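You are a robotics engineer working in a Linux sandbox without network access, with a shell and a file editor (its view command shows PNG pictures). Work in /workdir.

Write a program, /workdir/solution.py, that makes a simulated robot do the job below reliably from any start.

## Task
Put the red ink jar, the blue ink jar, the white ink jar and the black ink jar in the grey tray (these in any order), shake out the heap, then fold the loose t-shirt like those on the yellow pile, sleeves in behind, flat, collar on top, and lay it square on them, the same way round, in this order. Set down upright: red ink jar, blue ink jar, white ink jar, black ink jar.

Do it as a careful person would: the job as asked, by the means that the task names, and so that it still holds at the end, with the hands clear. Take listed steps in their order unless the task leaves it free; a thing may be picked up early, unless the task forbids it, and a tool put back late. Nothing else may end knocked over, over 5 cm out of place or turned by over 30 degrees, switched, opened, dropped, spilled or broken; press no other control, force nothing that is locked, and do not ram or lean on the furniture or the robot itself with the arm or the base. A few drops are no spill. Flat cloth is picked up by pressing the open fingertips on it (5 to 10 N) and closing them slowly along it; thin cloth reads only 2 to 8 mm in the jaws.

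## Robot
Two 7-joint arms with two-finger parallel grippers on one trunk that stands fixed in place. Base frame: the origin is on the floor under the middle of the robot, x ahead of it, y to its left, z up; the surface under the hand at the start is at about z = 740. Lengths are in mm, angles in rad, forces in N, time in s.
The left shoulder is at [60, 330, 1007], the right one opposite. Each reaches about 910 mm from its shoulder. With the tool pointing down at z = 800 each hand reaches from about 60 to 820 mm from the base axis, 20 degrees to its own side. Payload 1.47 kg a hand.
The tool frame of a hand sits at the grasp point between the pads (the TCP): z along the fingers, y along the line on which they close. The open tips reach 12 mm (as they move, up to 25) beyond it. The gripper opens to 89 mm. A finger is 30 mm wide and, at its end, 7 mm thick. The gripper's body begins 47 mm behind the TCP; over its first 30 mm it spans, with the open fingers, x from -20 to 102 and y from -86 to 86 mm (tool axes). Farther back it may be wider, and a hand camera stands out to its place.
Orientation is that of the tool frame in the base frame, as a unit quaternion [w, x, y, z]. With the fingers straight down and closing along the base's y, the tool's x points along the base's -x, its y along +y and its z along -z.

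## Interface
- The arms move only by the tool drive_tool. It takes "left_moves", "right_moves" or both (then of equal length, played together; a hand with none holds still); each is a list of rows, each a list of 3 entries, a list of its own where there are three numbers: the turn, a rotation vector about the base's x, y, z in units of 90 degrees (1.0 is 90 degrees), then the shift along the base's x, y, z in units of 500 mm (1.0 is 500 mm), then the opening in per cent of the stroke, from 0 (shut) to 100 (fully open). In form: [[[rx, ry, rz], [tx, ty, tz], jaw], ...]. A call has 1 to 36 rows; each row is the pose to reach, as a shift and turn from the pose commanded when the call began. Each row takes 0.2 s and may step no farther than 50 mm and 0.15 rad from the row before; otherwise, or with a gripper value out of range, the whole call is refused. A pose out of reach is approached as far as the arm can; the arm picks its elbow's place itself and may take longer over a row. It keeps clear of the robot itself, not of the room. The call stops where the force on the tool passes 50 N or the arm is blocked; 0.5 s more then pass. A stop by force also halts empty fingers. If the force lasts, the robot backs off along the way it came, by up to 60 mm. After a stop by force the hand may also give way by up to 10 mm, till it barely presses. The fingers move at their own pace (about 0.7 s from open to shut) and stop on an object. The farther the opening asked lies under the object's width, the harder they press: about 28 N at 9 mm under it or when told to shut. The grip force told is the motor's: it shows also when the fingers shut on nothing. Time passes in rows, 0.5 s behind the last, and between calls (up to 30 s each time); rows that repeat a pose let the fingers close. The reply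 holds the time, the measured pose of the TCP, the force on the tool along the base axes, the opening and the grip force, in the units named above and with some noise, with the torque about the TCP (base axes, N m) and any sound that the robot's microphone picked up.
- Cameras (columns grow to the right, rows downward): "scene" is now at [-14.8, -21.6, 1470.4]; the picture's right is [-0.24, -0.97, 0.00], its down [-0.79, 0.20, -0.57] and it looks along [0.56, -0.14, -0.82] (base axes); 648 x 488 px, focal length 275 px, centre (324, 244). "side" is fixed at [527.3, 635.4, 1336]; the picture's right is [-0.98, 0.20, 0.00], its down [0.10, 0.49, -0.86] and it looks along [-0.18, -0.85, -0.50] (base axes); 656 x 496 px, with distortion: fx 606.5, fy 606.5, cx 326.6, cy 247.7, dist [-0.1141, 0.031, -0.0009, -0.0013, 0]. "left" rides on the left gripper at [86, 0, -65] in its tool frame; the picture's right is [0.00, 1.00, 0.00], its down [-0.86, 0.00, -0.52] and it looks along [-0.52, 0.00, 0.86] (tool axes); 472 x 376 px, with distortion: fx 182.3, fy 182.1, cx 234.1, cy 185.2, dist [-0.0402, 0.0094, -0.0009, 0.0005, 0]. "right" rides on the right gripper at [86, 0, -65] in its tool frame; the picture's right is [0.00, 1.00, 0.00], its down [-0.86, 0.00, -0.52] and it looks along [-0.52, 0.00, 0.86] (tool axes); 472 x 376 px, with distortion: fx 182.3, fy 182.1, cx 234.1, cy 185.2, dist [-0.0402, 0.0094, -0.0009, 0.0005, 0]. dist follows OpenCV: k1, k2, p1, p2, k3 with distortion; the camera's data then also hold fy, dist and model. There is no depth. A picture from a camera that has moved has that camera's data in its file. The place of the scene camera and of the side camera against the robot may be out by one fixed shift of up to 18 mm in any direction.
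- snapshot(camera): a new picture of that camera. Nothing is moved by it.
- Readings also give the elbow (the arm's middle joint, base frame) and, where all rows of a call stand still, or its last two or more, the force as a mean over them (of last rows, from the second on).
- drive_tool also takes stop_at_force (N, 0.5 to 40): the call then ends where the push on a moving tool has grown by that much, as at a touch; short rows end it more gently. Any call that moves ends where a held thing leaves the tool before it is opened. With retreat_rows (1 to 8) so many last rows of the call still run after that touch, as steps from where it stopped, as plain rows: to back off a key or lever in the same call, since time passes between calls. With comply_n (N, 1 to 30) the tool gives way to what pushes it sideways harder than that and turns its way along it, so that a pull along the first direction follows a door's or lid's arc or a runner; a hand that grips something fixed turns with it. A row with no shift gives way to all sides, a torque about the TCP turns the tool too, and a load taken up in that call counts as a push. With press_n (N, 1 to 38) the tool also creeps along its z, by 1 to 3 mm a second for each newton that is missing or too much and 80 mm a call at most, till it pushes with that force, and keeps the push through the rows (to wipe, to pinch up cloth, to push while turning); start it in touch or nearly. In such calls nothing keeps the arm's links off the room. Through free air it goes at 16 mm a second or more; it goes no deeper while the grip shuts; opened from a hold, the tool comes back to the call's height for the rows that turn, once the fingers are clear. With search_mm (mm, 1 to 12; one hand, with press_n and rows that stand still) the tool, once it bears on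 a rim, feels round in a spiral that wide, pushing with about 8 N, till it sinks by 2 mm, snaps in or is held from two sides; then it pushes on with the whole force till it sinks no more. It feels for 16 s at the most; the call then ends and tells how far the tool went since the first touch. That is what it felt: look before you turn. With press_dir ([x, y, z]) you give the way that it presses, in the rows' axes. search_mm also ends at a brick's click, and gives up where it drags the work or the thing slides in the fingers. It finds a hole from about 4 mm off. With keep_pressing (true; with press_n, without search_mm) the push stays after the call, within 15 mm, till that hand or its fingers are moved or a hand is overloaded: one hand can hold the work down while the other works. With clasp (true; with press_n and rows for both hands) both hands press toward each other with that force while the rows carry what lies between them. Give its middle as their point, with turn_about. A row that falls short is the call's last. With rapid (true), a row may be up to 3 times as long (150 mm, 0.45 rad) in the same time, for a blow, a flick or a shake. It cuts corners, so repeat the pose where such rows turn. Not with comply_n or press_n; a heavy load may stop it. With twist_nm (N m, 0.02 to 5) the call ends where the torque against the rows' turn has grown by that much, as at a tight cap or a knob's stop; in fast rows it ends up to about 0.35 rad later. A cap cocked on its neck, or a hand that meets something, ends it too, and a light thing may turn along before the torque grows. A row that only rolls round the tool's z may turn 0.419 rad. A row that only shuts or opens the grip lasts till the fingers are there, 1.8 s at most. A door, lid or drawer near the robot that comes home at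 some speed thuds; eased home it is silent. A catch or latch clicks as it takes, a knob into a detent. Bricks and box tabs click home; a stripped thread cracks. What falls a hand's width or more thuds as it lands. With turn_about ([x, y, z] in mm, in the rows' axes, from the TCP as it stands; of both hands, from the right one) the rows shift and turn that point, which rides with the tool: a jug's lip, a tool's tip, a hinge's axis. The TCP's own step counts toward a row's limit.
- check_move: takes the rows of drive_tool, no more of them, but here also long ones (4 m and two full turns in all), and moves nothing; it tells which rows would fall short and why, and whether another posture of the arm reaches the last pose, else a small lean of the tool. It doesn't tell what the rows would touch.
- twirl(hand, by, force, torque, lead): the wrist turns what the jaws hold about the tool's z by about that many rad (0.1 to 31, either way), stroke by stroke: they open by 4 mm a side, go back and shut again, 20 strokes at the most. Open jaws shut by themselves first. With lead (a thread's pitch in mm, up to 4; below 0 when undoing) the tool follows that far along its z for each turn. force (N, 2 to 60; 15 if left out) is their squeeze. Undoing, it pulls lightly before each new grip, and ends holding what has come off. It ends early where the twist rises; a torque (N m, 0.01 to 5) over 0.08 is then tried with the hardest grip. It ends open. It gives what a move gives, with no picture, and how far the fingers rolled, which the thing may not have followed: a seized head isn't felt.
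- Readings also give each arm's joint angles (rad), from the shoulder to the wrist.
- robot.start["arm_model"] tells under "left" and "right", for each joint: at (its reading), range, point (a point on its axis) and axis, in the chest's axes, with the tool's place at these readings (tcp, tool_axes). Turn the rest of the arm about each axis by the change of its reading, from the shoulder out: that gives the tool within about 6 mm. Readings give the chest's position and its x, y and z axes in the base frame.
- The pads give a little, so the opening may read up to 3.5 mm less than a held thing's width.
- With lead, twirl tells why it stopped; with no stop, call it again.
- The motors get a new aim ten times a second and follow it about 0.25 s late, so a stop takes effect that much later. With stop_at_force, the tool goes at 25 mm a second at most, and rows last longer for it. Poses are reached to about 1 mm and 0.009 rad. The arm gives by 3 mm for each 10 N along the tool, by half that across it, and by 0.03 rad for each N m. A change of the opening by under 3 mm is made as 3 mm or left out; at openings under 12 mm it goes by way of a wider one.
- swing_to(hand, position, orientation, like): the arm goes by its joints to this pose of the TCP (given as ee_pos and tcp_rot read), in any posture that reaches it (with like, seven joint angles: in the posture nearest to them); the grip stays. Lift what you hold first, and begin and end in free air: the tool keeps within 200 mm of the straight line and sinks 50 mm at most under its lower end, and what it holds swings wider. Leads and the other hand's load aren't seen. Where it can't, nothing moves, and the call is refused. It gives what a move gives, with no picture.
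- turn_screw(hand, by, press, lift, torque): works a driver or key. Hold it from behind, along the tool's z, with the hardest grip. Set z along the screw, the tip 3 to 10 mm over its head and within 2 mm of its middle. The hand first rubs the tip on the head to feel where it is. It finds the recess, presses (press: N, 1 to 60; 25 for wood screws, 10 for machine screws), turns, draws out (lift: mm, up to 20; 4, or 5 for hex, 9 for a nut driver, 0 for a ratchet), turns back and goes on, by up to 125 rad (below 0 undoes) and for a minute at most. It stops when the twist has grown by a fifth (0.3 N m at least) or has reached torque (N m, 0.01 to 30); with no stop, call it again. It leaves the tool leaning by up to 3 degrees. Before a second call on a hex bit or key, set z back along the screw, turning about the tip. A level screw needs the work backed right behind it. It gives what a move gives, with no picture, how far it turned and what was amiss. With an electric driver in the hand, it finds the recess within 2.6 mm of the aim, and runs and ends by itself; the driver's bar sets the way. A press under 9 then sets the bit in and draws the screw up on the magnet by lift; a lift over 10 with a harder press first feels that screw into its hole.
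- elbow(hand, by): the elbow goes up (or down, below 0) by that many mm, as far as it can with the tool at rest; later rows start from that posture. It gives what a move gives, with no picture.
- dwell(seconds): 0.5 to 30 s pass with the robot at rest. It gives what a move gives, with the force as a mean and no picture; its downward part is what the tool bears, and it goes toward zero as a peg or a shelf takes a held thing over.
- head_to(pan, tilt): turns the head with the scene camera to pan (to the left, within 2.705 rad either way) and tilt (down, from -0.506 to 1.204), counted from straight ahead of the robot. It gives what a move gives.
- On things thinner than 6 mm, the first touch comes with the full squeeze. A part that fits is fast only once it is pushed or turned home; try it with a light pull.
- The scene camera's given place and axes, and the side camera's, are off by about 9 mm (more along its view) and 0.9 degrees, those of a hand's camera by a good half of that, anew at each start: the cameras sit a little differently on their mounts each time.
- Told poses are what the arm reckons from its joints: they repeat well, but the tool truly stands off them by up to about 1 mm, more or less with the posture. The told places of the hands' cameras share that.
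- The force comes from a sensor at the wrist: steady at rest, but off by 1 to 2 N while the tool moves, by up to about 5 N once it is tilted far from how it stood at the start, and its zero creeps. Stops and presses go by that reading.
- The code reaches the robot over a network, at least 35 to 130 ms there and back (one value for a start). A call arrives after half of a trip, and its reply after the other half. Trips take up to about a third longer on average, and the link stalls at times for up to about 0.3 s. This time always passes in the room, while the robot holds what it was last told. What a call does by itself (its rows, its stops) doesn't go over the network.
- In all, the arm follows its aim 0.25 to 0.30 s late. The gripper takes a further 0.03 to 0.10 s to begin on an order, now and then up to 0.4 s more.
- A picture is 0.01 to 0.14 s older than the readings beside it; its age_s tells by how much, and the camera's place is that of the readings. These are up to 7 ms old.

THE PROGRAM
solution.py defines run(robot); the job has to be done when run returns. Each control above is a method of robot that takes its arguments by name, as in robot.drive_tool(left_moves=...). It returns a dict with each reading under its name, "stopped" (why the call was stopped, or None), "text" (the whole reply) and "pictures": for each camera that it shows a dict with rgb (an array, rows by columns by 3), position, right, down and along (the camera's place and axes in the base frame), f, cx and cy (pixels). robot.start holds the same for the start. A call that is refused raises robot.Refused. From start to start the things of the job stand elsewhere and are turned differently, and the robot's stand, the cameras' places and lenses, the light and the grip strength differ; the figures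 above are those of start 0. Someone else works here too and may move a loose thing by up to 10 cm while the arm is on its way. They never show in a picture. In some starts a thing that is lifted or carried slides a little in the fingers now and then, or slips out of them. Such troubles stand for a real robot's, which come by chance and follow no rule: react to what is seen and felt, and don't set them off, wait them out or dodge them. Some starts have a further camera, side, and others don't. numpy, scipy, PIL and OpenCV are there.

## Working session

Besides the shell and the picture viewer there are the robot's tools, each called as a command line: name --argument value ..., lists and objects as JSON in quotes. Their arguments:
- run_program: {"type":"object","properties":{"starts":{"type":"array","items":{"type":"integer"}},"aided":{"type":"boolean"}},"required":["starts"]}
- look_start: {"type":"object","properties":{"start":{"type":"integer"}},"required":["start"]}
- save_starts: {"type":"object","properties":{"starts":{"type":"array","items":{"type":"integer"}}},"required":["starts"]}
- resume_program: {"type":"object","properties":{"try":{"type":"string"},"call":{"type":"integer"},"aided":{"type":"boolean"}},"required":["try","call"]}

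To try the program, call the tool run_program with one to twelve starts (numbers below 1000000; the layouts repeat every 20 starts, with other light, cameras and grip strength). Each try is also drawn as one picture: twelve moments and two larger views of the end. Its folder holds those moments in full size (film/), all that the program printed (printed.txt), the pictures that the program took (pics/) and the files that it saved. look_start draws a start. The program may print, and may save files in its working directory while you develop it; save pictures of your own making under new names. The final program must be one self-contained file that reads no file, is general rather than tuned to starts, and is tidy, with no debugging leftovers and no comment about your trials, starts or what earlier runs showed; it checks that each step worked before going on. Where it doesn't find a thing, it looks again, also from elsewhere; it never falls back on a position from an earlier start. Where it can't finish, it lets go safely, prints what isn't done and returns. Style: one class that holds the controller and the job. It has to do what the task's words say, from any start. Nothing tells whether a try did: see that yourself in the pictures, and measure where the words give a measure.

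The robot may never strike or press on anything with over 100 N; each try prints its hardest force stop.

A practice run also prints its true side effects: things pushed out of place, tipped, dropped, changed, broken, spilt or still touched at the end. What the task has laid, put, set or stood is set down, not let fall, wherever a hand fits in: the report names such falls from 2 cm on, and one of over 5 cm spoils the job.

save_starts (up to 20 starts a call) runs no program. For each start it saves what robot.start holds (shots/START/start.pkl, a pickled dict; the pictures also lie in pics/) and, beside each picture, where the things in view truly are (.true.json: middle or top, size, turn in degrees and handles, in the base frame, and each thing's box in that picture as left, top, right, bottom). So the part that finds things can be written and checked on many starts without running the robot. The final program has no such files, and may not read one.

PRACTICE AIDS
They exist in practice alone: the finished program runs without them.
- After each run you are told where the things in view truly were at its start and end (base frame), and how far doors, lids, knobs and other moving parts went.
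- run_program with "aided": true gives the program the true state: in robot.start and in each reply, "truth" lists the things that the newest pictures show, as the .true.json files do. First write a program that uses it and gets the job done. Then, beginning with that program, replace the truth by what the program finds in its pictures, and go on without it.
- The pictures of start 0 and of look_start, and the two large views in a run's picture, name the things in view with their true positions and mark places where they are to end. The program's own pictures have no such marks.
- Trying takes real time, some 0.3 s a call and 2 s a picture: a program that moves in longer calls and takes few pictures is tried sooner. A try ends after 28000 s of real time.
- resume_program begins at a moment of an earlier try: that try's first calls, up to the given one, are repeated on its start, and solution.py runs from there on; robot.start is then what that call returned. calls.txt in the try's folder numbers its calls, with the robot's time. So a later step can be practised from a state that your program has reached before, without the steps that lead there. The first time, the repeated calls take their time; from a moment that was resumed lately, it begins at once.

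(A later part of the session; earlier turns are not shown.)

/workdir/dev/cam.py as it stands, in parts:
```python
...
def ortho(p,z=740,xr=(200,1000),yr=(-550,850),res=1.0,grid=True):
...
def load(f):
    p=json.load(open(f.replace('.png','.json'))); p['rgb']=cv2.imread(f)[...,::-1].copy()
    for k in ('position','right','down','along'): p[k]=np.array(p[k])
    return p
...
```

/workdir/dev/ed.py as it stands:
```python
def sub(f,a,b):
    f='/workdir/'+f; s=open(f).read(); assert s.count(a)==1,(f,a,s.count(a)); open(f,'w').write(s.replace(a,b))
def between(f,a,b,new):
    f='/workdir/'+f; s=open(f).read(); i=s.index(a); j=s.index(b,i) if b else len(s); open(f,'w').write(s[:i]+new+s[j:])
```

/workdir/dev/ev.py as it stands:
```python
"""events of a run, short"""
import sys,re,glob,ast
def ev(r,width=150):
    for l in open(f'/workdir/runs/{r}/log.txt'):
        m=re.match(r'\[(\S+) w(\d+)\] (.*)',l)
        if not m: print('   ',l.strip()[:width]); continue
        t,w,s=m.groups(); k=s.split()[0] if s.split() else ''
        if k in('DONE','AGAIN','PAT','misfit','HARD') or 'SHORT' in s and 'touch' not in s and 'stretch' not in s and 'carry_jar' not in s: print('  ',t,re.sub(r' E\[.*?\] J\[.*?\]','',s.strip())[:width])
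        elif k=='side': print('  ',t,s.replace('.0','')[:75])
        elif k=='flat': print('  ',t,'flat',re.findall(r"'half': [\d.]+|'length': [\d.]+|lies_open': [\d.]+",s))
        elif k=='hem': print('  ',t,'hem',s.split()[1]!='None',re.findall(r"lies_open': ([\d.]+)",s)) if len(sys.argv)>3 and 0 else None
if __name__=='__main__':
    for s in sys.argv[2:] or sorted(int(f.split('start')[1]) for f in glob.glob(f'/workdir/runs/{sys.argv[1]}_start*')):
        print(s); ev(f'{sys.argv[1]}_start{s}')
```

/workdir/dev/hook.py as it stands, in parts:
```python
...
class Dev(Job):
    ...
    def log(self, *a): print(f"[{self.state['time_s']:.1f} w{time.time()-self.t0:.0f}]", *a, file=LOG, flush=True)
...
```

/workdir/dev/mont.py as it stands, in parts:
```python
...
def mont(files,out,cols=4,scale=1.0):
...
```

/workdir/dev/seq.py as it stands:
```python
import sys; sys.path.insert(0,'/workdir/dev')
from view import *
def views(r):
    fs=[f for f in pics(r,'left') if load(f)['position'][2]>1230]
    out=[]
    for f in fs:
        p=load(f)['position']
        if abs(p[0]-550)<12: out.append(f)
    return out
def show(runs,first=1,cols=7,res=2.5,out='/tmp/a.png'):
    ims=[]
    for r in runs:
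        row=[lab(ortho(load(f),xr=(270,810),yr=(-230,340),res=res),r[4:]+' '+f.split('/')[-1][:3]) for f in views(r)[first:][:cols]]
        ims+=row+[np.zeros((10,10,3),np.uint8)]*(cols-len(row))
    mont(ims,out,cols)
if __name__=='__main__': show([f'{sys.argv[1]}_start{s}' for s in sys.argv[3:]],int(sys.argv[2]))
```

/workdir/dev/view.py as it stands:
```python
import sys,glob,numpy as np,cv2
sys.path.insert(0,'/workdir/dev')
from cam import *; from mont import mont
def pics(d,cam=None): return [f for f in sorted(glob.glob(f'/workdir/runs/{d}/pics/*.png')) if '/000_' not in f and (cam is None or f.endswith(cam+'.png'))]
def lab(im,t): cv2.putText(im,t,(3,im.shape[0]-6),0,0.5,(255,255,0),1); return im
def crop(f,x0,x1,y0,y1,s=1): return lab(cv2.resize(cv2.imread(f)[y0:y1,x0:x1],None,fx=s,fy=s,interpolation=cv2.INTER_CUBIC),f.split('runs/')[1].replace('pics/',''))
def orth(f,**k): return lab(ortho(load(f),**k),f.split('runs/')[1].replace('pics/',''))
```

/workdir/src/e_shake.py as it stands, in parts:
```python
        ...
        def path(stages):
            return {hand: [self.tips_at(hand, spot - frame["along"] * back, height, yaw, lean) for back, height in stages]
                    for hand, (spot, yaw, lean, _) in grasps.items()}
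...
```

```bash
cd /workdir && grep -h "pinch<fold_in_half" runs/015_start{41,42,40,46}/log.txt | sed -e 's/ E\[[^]]*\]//g' -e 's/ J\[[^]]*\]//g' | cut -c1-330 | head -12; echo; grep -h "pinch<fold_in_half" runs/013_start{20,22}/log.txt | sed -e 's/ E\[[^]]*\]//g' | cut -c1-250; grep -h "456.1\] *travel" runs/015_start40/log.txt | cut -c1-600; grep -h "^\[456.1" runs/015_start40/log.txt | sed -e 's/ E\[[^]]*\]//g' -e 's/ J\[[^]]*\]//g'| cut -c1-400; python dev/ev.py 015 48 49 52 53 55 59 | grep -v "e+02" | cut -c1-110
```

```text
[309.8 w1218]     pinch<fold_in_half ok | L [336, 116, 780, 270, 7, 0] F[-0.6, 0.1, 0.1] o48.0 g0.2 | R [329, -12, 779, 90, 7, 0] F[0.5, 0.3, 0.0] o47.7 g0.0  
[311.4 w1252]     pinch<fold_in_half SHORT | L [348, 114, 769, 271, 7, 0] F[-1.5, 0.7, 5.6] o4.0 g9.2 want [359, 116, 765, 270, 7, 0] | R [339, -12, 768, 90, 7, 0] F[0.7, 0.1, 2.2] o4.7 g1.3 want [353, -12, 764, 90, 7, 0] stopped in row 5 (left hand): the force on the tool passed its limit at 50 N (the readings are from after th
[324.1 w1307]     pinch<fold_in_half ok | L [343, 115, 779, 270, 7, 0] F[-0.3, -0.2, -0.6] o55.5 g0.1 | R [335, -12, 778, 90, 7, 0] F[0.0, -0.1, -0.2] o56.1 g0.2  
[325.6 w1346]     pinch<fold_in_half SHORT | L [352, 114, 768, 270, 7, 0] F[-1.3, -0.2, 4.7] o5.3 g28.2 want [370, 115, 765, 270, 7, 0] | R [342, -10, 767, 90, 7, 0] F[0.9, 0.4, 3.0] o14.3 g0.0 want [362, -13, 764, 90, 7, 0] stopped in row 5 (right hand): the force on the tool passed its limit at 50 N (the readings are from afte
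[338.4 w1413]     pinch<fold_in_half ok | L [336, 115, 778, 271, 7, 0] F[-0.6, 0.1, -0.1] o64.5 g0.0 | R [334, -13, 777, 91, 7, 0] F[0.6, 0.4, 0.3] o63.5 g0.1  
[340.1 w1444]     pinch<fold_in_half SHORT | L [356, 113, 768, 271, 7, 0] F[0.2, 0.4, 4.8] o10.5 g3.3 want [367, 115, 765, 271, 7, 0] | R [353, -13, 767, 91, 7, 0] F[0.6, 0.1, 1.8] o32.5 g0.6 want [366, -13, 764, 91, 7, 0] stopped in row 6 (left hand): the force on the tool passed its limit at 50 N (the readings are from after t
[322.1 w1399]     pinch<fold_in_half ok | L [325, 112, 783, 272, 7, 0] F[0.2, 0.0, 0.2] o48.4 g0.0 | R [323, -15, 779, 92, 7, 0] F[-0.3, -0.1, -0.2] o48.4 g0.0  
[323.7 w1437]     pinch<fold_in_half SHORT | L [339, 112, 769, 273, 7, 0] F[0.7, -0.1, 3.0] o4.4 g6.2 want [348, 113, 765, 272, 7, 0] | R [337, -14, 768, 92, 7, 0] F[0.1, 0.0, 3.4] o2.8 g21.9 want [347, -15, 764, 92, 7, 0] stopped in row 5 (right hand): the force on the tool passed its limit at 50 N (the readings are from after 
[337.2 w1492]     pinch<fold_in_half ok | L [328, 113, 779, 273, 7, 0] F[0.2, -0.6, -0.2] o56.4 g0.1 | R [335, -13, 779, 92, 7, 0] F[-0.9, 0.0, 0.4] o56.4 g0.1  
[338.8 w1526]     pinch<fold_in_half SHORT | L [344, 112, 768, 272, 7, 0] F[0.8, 0.2, 5.5] o7.2 g7.7 want [356, 114, 765, 272, 7, 0] | R [349, -12, 769, 92, 7, 0] F[1.2, -0.7, 3.8] o4.8 g20.6 want [362, -14, 764, 92, 7, 0] stopped in row 5 (right hand): the force on the tool passed its limit at 50 N (the readings are from after 
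[350.9 w1568]     pinch<fold_in_half ok | L [328, 120, 778, 271, 7, 0] F[0.6, 0.0, -0.1] o64.4 g0.1 | R [328, -7, 778, 90, 7, 0] F[-0.6, -0.1, 0.1] o64.4 g0.0  
[352.5 w1586]     pinch<fold_in_half SHORT | L [334, 118, 763, 269, 3, 0] F[0.9, -0.7, 1.8] o62.4 g2.1 want [360, 121, 765, 271, 7, 0] | R [335, -5, 767, 91, 4, 0] F[3.8, -0.3, 8.1] o24.4 g4.1 want [360, -7, 764, 91, 7, 0] stopped in row 6 (left hand): the force on the tool passed its limit at 53 N (the readings are from after t

[335.9 w1725]     pinch<fold_in_half ok | L [348, 118, 782, 270, 0, 0] F[0.2, -0.1, -0.1] o48.0 g0.1 | R [342, -9, 778, 90, 0, 0] F[-0.1, 0.3, -0.8] o48.5 g0.1  
[338.2 w1763]     pinch<fold_in_half ok | L [372, 118, 770, 270, 0, 0] F[-0.2, -0.2, 2.6] o2.0 g4.5 | R [369, -8, 769, 90, 0, 0] F[-0.7, -0.5, 7.5] o4.5 g16.4  
[319.9 w1692]     pinch<fold_in_half ok | L [353, 123, 778, 269, 0, 0] F[-0.2, -0.9, 0.4] o48.3 g0.0 | R [339, -5, 778, 89, 0, 0] F[-0.2, -0.6, 0.1] o47.9 g0.1  
[322.5 w1733]     pinch<fold_in_half ok | L [380, 121, 770, 269, 0, 0] F[-0.2, -0.4, 8.1] o4.6 g4.6 | R [364, -4, 769, 89, 0, 0] F[-1.6, -0.6, 7.6] o2.7 g27.8  
[456.1 w2877]     travel<look_from SHORT | L [478, 22, 898, 272, 0, 0] F[-0.1, 0.3, -0.6] o29.6 g0.1 want [490, 22, 900, 272, 0, 0] | R [615, 27, 897, 272, 0, 0] F[0.2, 0.1, 0.3] o29.9 g0.0 want [616, 27, 900, 272, 0, 0]  time_s: 456.1 left_ee_pos: [477.5, 22.1, 897.7] left_tcp_rot: [0.0, 0.693, 0.721, -0.001] left_ft_force: [-0.1, 0.3, -0.6] left_ft_torque: [-0.03, -0.03, -0.01] left_opening: 29.
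[456.1 w2878]     swing SHORT r [470, -250, 999, 180, 0, 0] 341.2 0.0 [293, -252, 1176] [0.2, 0.8, 0.6, 1.2, -0.5, 1.3, -0.8] 
48
   259.1 flat ["'half': 160.5", "'length': 437.0", "lies_open': 0.95"]
   285.4 side -1 True [83, 85, 83, 83, 82, 79, 79, 79, 80] {'half': 160.5, 'origin':
   311.6 side 1 True [82, 83, 84, 83, 83, 82, 80, 80, 83] {'half': 81.8, 'spread': 7
   315.1 pinch<fold_in_half SHORT | L [336, 135, 768, 269, 7, 0] F[-0.7, 0.0, 4.6] o19.6 g1.6 want [351, 137, 
   329.3 pinch<fold_in_half SHORT | L [327, 137, 764, 266, 4, 0] F[-5.2, -2.4, 3.5] o57.6 g4.5 want [352, 137,
   330.8 let_go<pinch SHORT | L [329, 138, 830, 265, 4, 0] F[0.1, -0.2, -0.3] o29.6 g0.0 want [327, 137, 830, 
   343.3 pinch<fold_in_half SHORT | L [318, 141, 762, 266, 4, 1] F[-15.4, 2.6, 17.1] o52.0 g13.5 want [340, 14
   344.6 let_go<pinch SHORT | L [323, 141, 826, 266, 5, 1] F[0.2, -0.3, -0.1] o31.3 g0.1 want [318, 141, 828, 
   352.8 DONE False
   361.1 AGAIN {'peels': 1, 'neat': 3, 'tol': 45}
   726.2 flat ["lies_open': 0.8"]
   726.2 DONE False
49
   301.0 flat ["'half': 161.2", "'length': 429.8", "lies_open': 0.93"]
   327.7 side -1 True [78, 79, 78, 78, 77, 75, 75, 76, 76] {'half': 161.2, 'origin':
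   340.7 pinch<fold_side SHORT | L [726, 207, 781, 181, 22, 0] F[0.0, 0.1, 0.0] o36.0 g0.0 want [726, 189, 767
   346.8 travel<look_from SHORT | L [726, 207, 900, 181, 22, 0] F[-0.4, 0.2, 0.1] o30.0 g0.1 want [726, 207, 9
   381.1 side 1 True [81, 83, 82, 81, 82, 81, 80, 80, 81] {'half': 81.8, 'spread': 6
   402.1 misfit 3 167 211 1.04 -38 2 -46 1
   434.6 misfit 6 174 211 1.11 -45 1 -46 0
   434.6 DONE True
   441.4 AGAIN {'peels': 0, 'peek': 1, 'neat': 3, 'tol': 45, 'ex': (0, 0), 'arm': 335}
   697.5 flat ["'half': 159.0", "'length': 409.3", "lies_open': 0.87"]
   708.0 pinch<fold_side SHORT | L [740, -120, 795, 189, 48, 7] F[-0.3, 0.9, -0.7] o35.6 g0.0 want [741, -119,
   745.6 side -1 True [70, 75, 82, 82, 81, 80, 77, 76, 76] {'half': 159, 'origin': [
   772.0 side 1 True [77, 83, 85, 85, 85, 82, 81, 81, 81] {'half': 82.3, 'spread': 1
   775.8 pinch<fold_in_half SHORT | L [360, 45, 769, 278, 7, 1] F[0.9, -0.6, 6.0] o6.4 g3.9 want [368, 48, 764
   789.1 pinch<fold_in_half SHORT | L [360, 45, 768, 278, 7, 1] F[0.6, 0.2, 4.5] o4.8 g27.9 want [386, 49, 764
   825.6 misfit 6 165 216 0.98 -30 8 -46 0
   857.7 misfit 5 181 212 1.11 -33 6 -45 1
   857.7 DONE True
52
   260.5 flat ["'half': 160.5", "'length': 424.8", "lies_open': 0.95"]
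   286.0 side -1 True [83, 86, 86, 83, 83, 82, 79, 79, 81] {'half': 160.5, 'origin':
   310.8 side 1 True [83, 83, 84, 84, 83, 82, 81, 81, 82] {'half': 82.5, 'spread': 7
   314.7 pinch<fold_in_half SHORT | L [349, 138, 768, 271, 7, 0] F[1.7, 0.1, 4.1] o20.8 g1.5 want [356, 139, 7
   329.1 pinch<fold_in_half SHORT | L [364, 140, 769, 270, 7, 0] F[0.0, 0.1, 4.2] o9.2 g0.1 want [368, 142, 76
   342.7 pinch<fold_in_half SHORT | L [376, 143, 768, 270, 7, 0] F[0.4, 0.3, 3.5] o18.0 g1.6 want [385, 144, 7
   354.1 DONE False
   362.6 AGAIN {'peels': 0, 'peek': 0, 'neat': 3, 'tol': 45, 'tip': 170, 'ex': (0, 0)}
   577.8 pinch<take_edge SHORT | L [701, -102, 841, 193, 26, 5] F[-4.3, 8.4, 4.8] o36.0 g0.0 want [698, -103, 
   709.7 flat ["lies_open': 0.46"]
   709.7 DONE False
53
   273.1 flat ["'half': 160.5", "'length': 432.2", "lies_open': 0.94"]
   300.4 side -1 True [75, 77, 79, 80, 78, 76, 75, 76, 73] {'half': 160.5, 'origin':
   328.4 side 1 True [80, 82, 83, 82, 82, 81, 76, 75, 75] {'half': 80.3, 'spread': 1
   332.1 pinch<fold_in_half SHORT | L [340, 104, 768, 274, 7, 0] F[-0.5, -0.6, 4.1] o4.9 g7.2 want [350, 107, 
   345.4 pinch<fold_in_half SHORT | L [349, 103, 769, 274, 7, 0] F[0.0, -0.4, 2.9] o15.6 g0.1 want [361, 106, 
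   358.7 pinch<fold_in_half SHORT | L [351, 103, 768, 275, 7, 0] F[0.2, -0.4, 3.0] o13.3 g2.2 want [370, 107, 
   368.4 DONE False
   375.3 AGAIN {'peels': 1, 'neat': 3, 'tol': 45}
   743.1 flat ["lies_open': 0.25"]
   743.1 DONE False
55
   63.4 take_jar<put_jars_in_tray SHORT | R [438, -229, 820, 140, 0, 0] F[-0.4, 0.2, 1.5] o67.7 g0.9 want [437
   253.7 flat ["'half': 160.5", "'length': 431.6", "lies_open': 0.93"]
   279.4 side -1 True [77, 80, 81, 81, 80, 77, 75, 76, 77] {'half': 160.5, 'origin':
   307.9 side 1 True [78, 81, 85, 85, 83, 82, 81, 82, 81] {'half': 82.5, 'spread': 6
   312.4 pinch<fold_in_half SHORT | L [345, 122, 769, 270, 7, 0] F[-0.1, 0.0, 5.7] o2.7 g26.0 want [357, 125, 
   326.2 pinch<fold_in_half SHORT | L [352, 120, 768, 271, 7, 0] F[1.3, 0.5, 5.7] o8.2 g5.4 want [365, 122, 76
   339.6 pinch<fold_in_half SHORT | L [362, 121, 768, 271, 7, 0] F[1.0, 0.1, 2.7] o16.7 g0.0 want [375, 123, 7
   349.5 DONE False
   356.5 AGAIN {'peels': 0, 'peek': 1, 'neat': 3, 'tol': 45, 'ex': (0, 0), 'arm': 335}
   672.8 pinch<take_edge SHORT | L [775, 196, 840, 265, -2, -31] F[-0.6, 0.5, 0.6] o36.0 g0.2 want [778, 197, 
   693.5 flat ["lies_open': 0.39"]
   693.5 DONE False
59
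   296.3 flat ["'half': 160.5", "'length': 431.4", "lies_open': 0.96"]
   320.3 side -1 True [80, 83, 83, 82, 82, 80, 80, 82, 83] {'half': 160.5, 'origin':
   345.7 swing SHORT l [478, 72, 1189, 180, 11, 0] 3.5 1.9 [95, 304, 1301] [0.4, -0.0, 0.2, 1.5, -0.1, 1.5, 0.
   347.6 side 1 True [82, 84, 88, 87, 86, 85, 84, 85, 80] {'half': 85.5, 'spread': 9
   375.4 misfit 3 171 213 1.0 -47 2 -46 1
   405.9 misfit 3 183 210 1.14 -44 -3 -46 1
   405.9 DONE True
   436.9 PAT
   439.8 misfit 5 181 210 1.1 -43 -3 -46 1
   439.8 AGAIN {'peels': 0, 'peek': 0, 'neat': 3, 'tol': 45, 'tip': 170, 'ex': (0, 0)}
   507.3 pinch<take_edge SHORT | L [500, 210, 834, 180, 0, 0] F[-0.1, 0.2, -0.2] o36.5 g0.1 want [499, 210, 77
   518.3 pinch<take_edge SHORT | L [468, 210, 834, 180, 0, 0] F[-0.6, 0.1, -0.1] o35.3 g0.1 want [468, 210, 77
   753.8 flat ["'half': 153.9", "'length': 423.3", "lies_open': 0.83"]
   779.9 side -1 True [82, 87, 85, 78, 75, 74, 69, 65, 63] {'half': 153.9, 'origin':
   808.3 side 1 True [89, 91, 92, 93, 96, 91, 83, 78, 75] {'half': 90.8, 'spread': 3
   834.4 misfit 10 182 202 0.77 -28 28 -46 1
   865.1 misfit 9 201 205 0.88 -38 20 -46 0
   865.1 DONE False
```

```bash
cd /workdir && cat > dev/sq2.py <<'E'
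import sys; sys.path.insert(0,'/workdir/dev')
from seq import *
import re,json
def after(r,key='AGAIN'):
    t=open(f'/workdir/runs/{r}/log.txt').read(); m=re.search(r'\[(\S+) w\d+\] '+key,t); t0=float(m.group(1)) if m else 0
    return [f for f in views(r) if json.load(open(f[:-4]+'.json')).get('time_s',0)>t0]
def show2(run,S,key='AGAIN',cols=9,res=2.7,n=18):
    ims=[]
    for s in S:
        r=f'{run}_start{s}'; row=[lab(ortho(load(f),xr=(270,830),yr=(-230,350),res=res,grid=False),f'{s} {i} '+f.split('/')[-1][:3]) for i,f in enumerate(after(r,key)[:n])]
        ims+=row+[np.zeros((10,10,3),np.uint8)]*(-len(row)%cols)
    mont(ims,'/tmp/a.png',cols)
if __name__=='__main__': show2(sys.argv[1],sys.argv[2:])
E
cat runs/015_start40/pics/$(ls runs/015_start40/pics | grep left.json | tail -1) | head -c 600; python dev/sq2.py 015 40 41 44
```

```text
{"position": [550.0, 58.1, 1268.4], "right": [-0.004, -1.0, 0.0048], "down": [-0.9384, 0.0054, 0.3458], "along": [-0.3458, -0.0031, -0.9384], "f": 182.3, "cx": 234.1, "cy": 185.2, "fy": 182.1, "dist": [-0.0402, 0.0094, -0.0009, 0.0005, 0], "model": "radial", "age_s": 0.025}Traceback (most recent call last):
  File "/workdir/dev/sq2.py", line 13, in <module>
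    if __name__=='__main__': show2(sys.argv[1],sys.argv[2:])
                             ~~~~~^^^^^^^^^^^^^^^^^^^^^^^^^^
  File "/workdir/dev/sq2.py", line 12, in show2
    mont(ims,'/tmp/a.png',cols)
    ~~~~^^^^^^^^^^^^^^^^^^^^^^^
  File "/workdir/dev/mont.py", line 5, in mont
    h=max(i.shape[0] for i in ims); w=max(i.shape[1] for i in ims)
ValueError: max() iterable argument is empty
```

View /tmp/a.png

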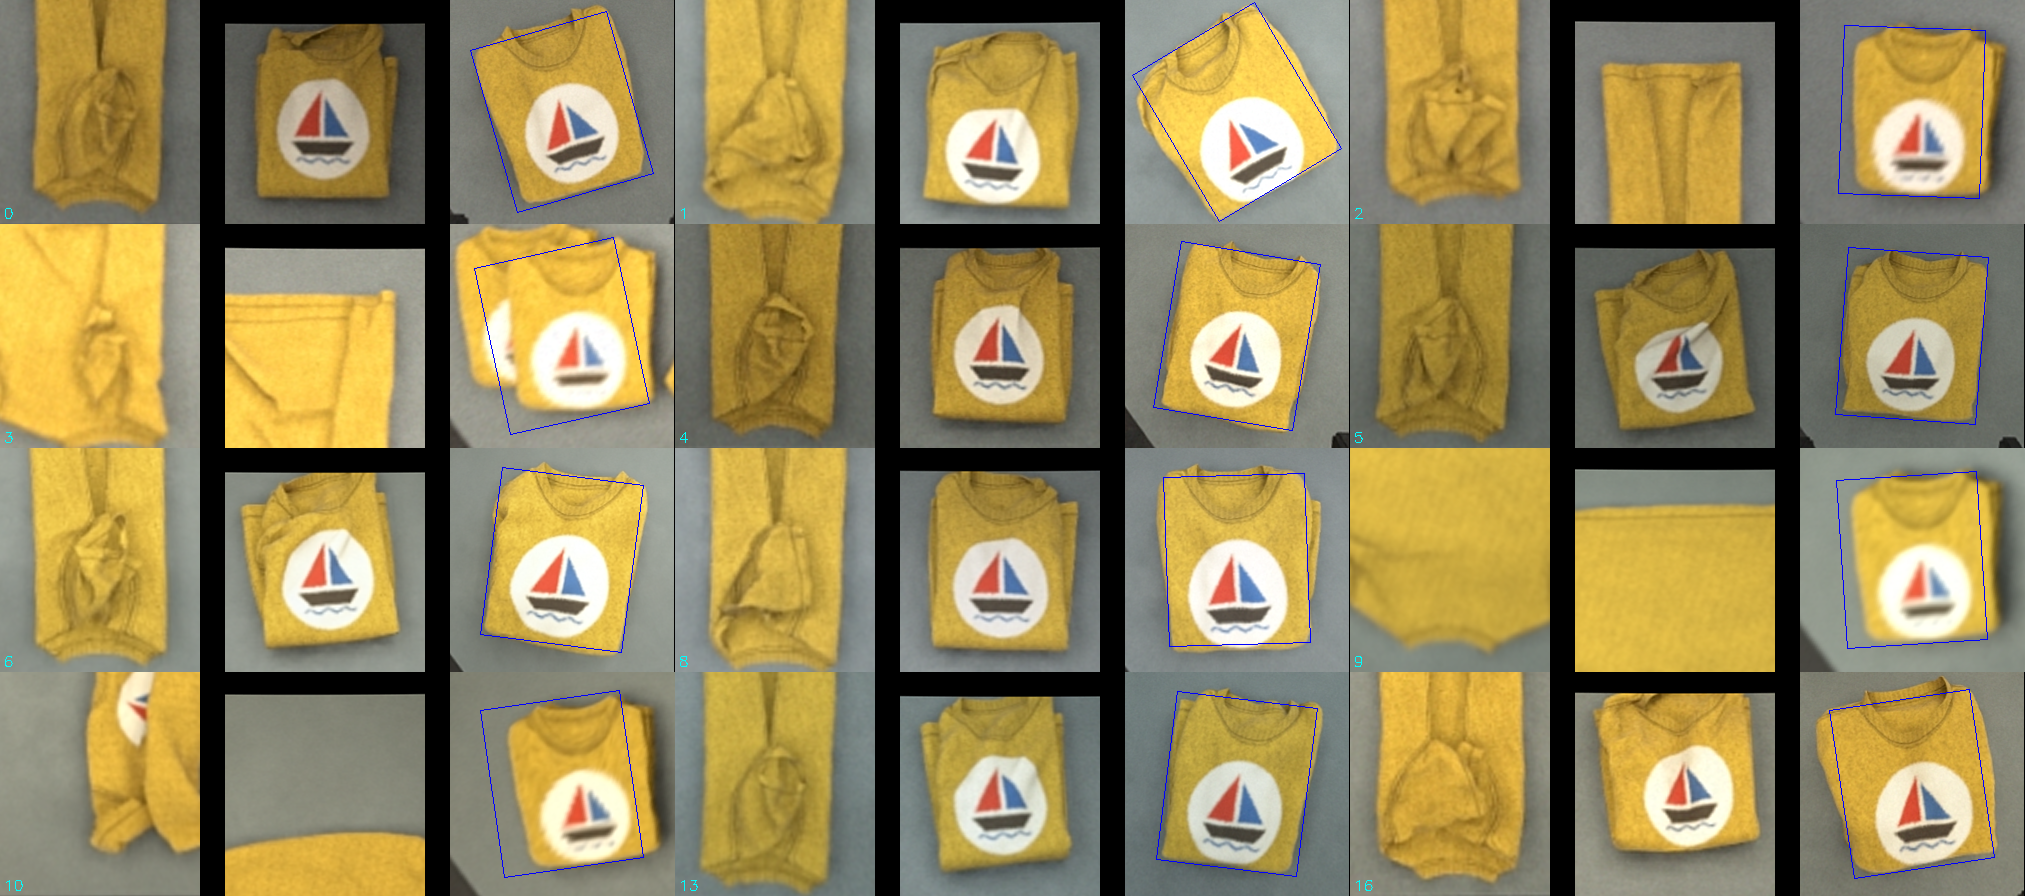

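```bash
cd /workdir && grep -c snapshot runs/015_start40/calls.txt; ls runs/015_start40/pics/*.png | wc -l; ls runs/015_start40/pics/*.png | head -8 | xargs -n1 basename | tr '\n' ' '; python - <<'E'
import sys; sys.path.insert(0,'dev')
from ed import *
sub('dev/sq2.py',"    return [f for f in views(r) if json.load(open(f[:-4]+'.json')).get('time_s',0)>t0]","    T=times(r); return [f for f in views(r) if T[f]>t0]")
sub('dev/sq2.py',"def after(","""def times(r):
    ts=[float(l.split()[1]) for l in open(f'/workdir/runs/{r}/calls.txt') if 'snapshot' in l]
    fs=[f for f in sorted(glob.glob(f'/workdir/runs/{r}/pics/*.png')) if not f.split('/')[-1].startswith('000')]
    assert len(ts)==len(fs),(len(ts),len(fs)); return dict(zip(fs,ts))
def after(""")
E
python dev/sq2.py 015 40 41 44 && echo OK
```

```text
61
65
000_left.png 000_right.png 000_scene.png 000_side.png 006_left.png 026_right.png 030_right.png 033_right.png OK
```

View /tmp/a.png

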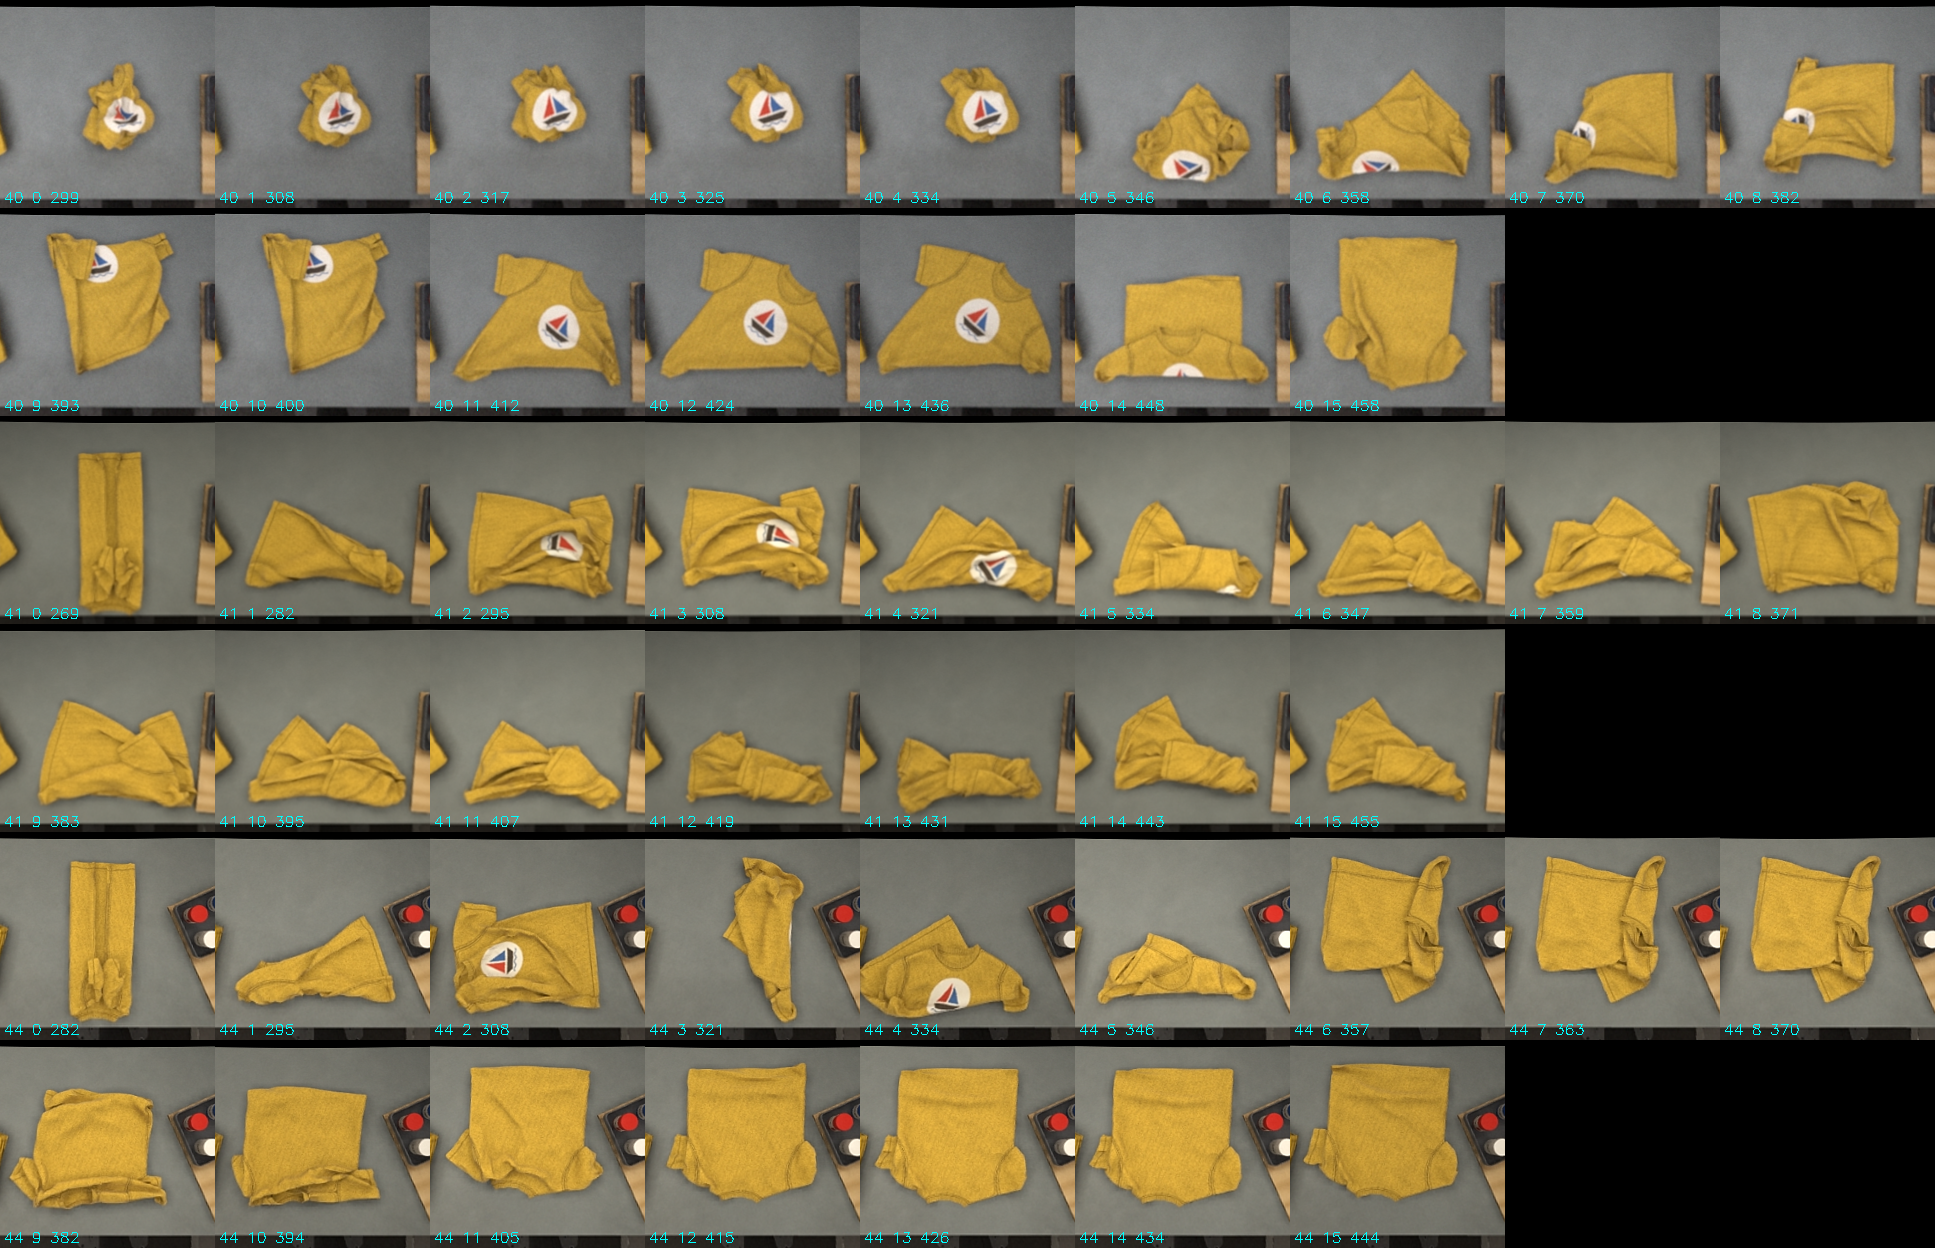

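```bash
cd /workdir && python dev/sq2.py 015 45 46 48 && cp /tmp/a.png /tmp/b.png && python dev/sq2.py 015 52 53 55 && echo OK
```

```text
OK
```

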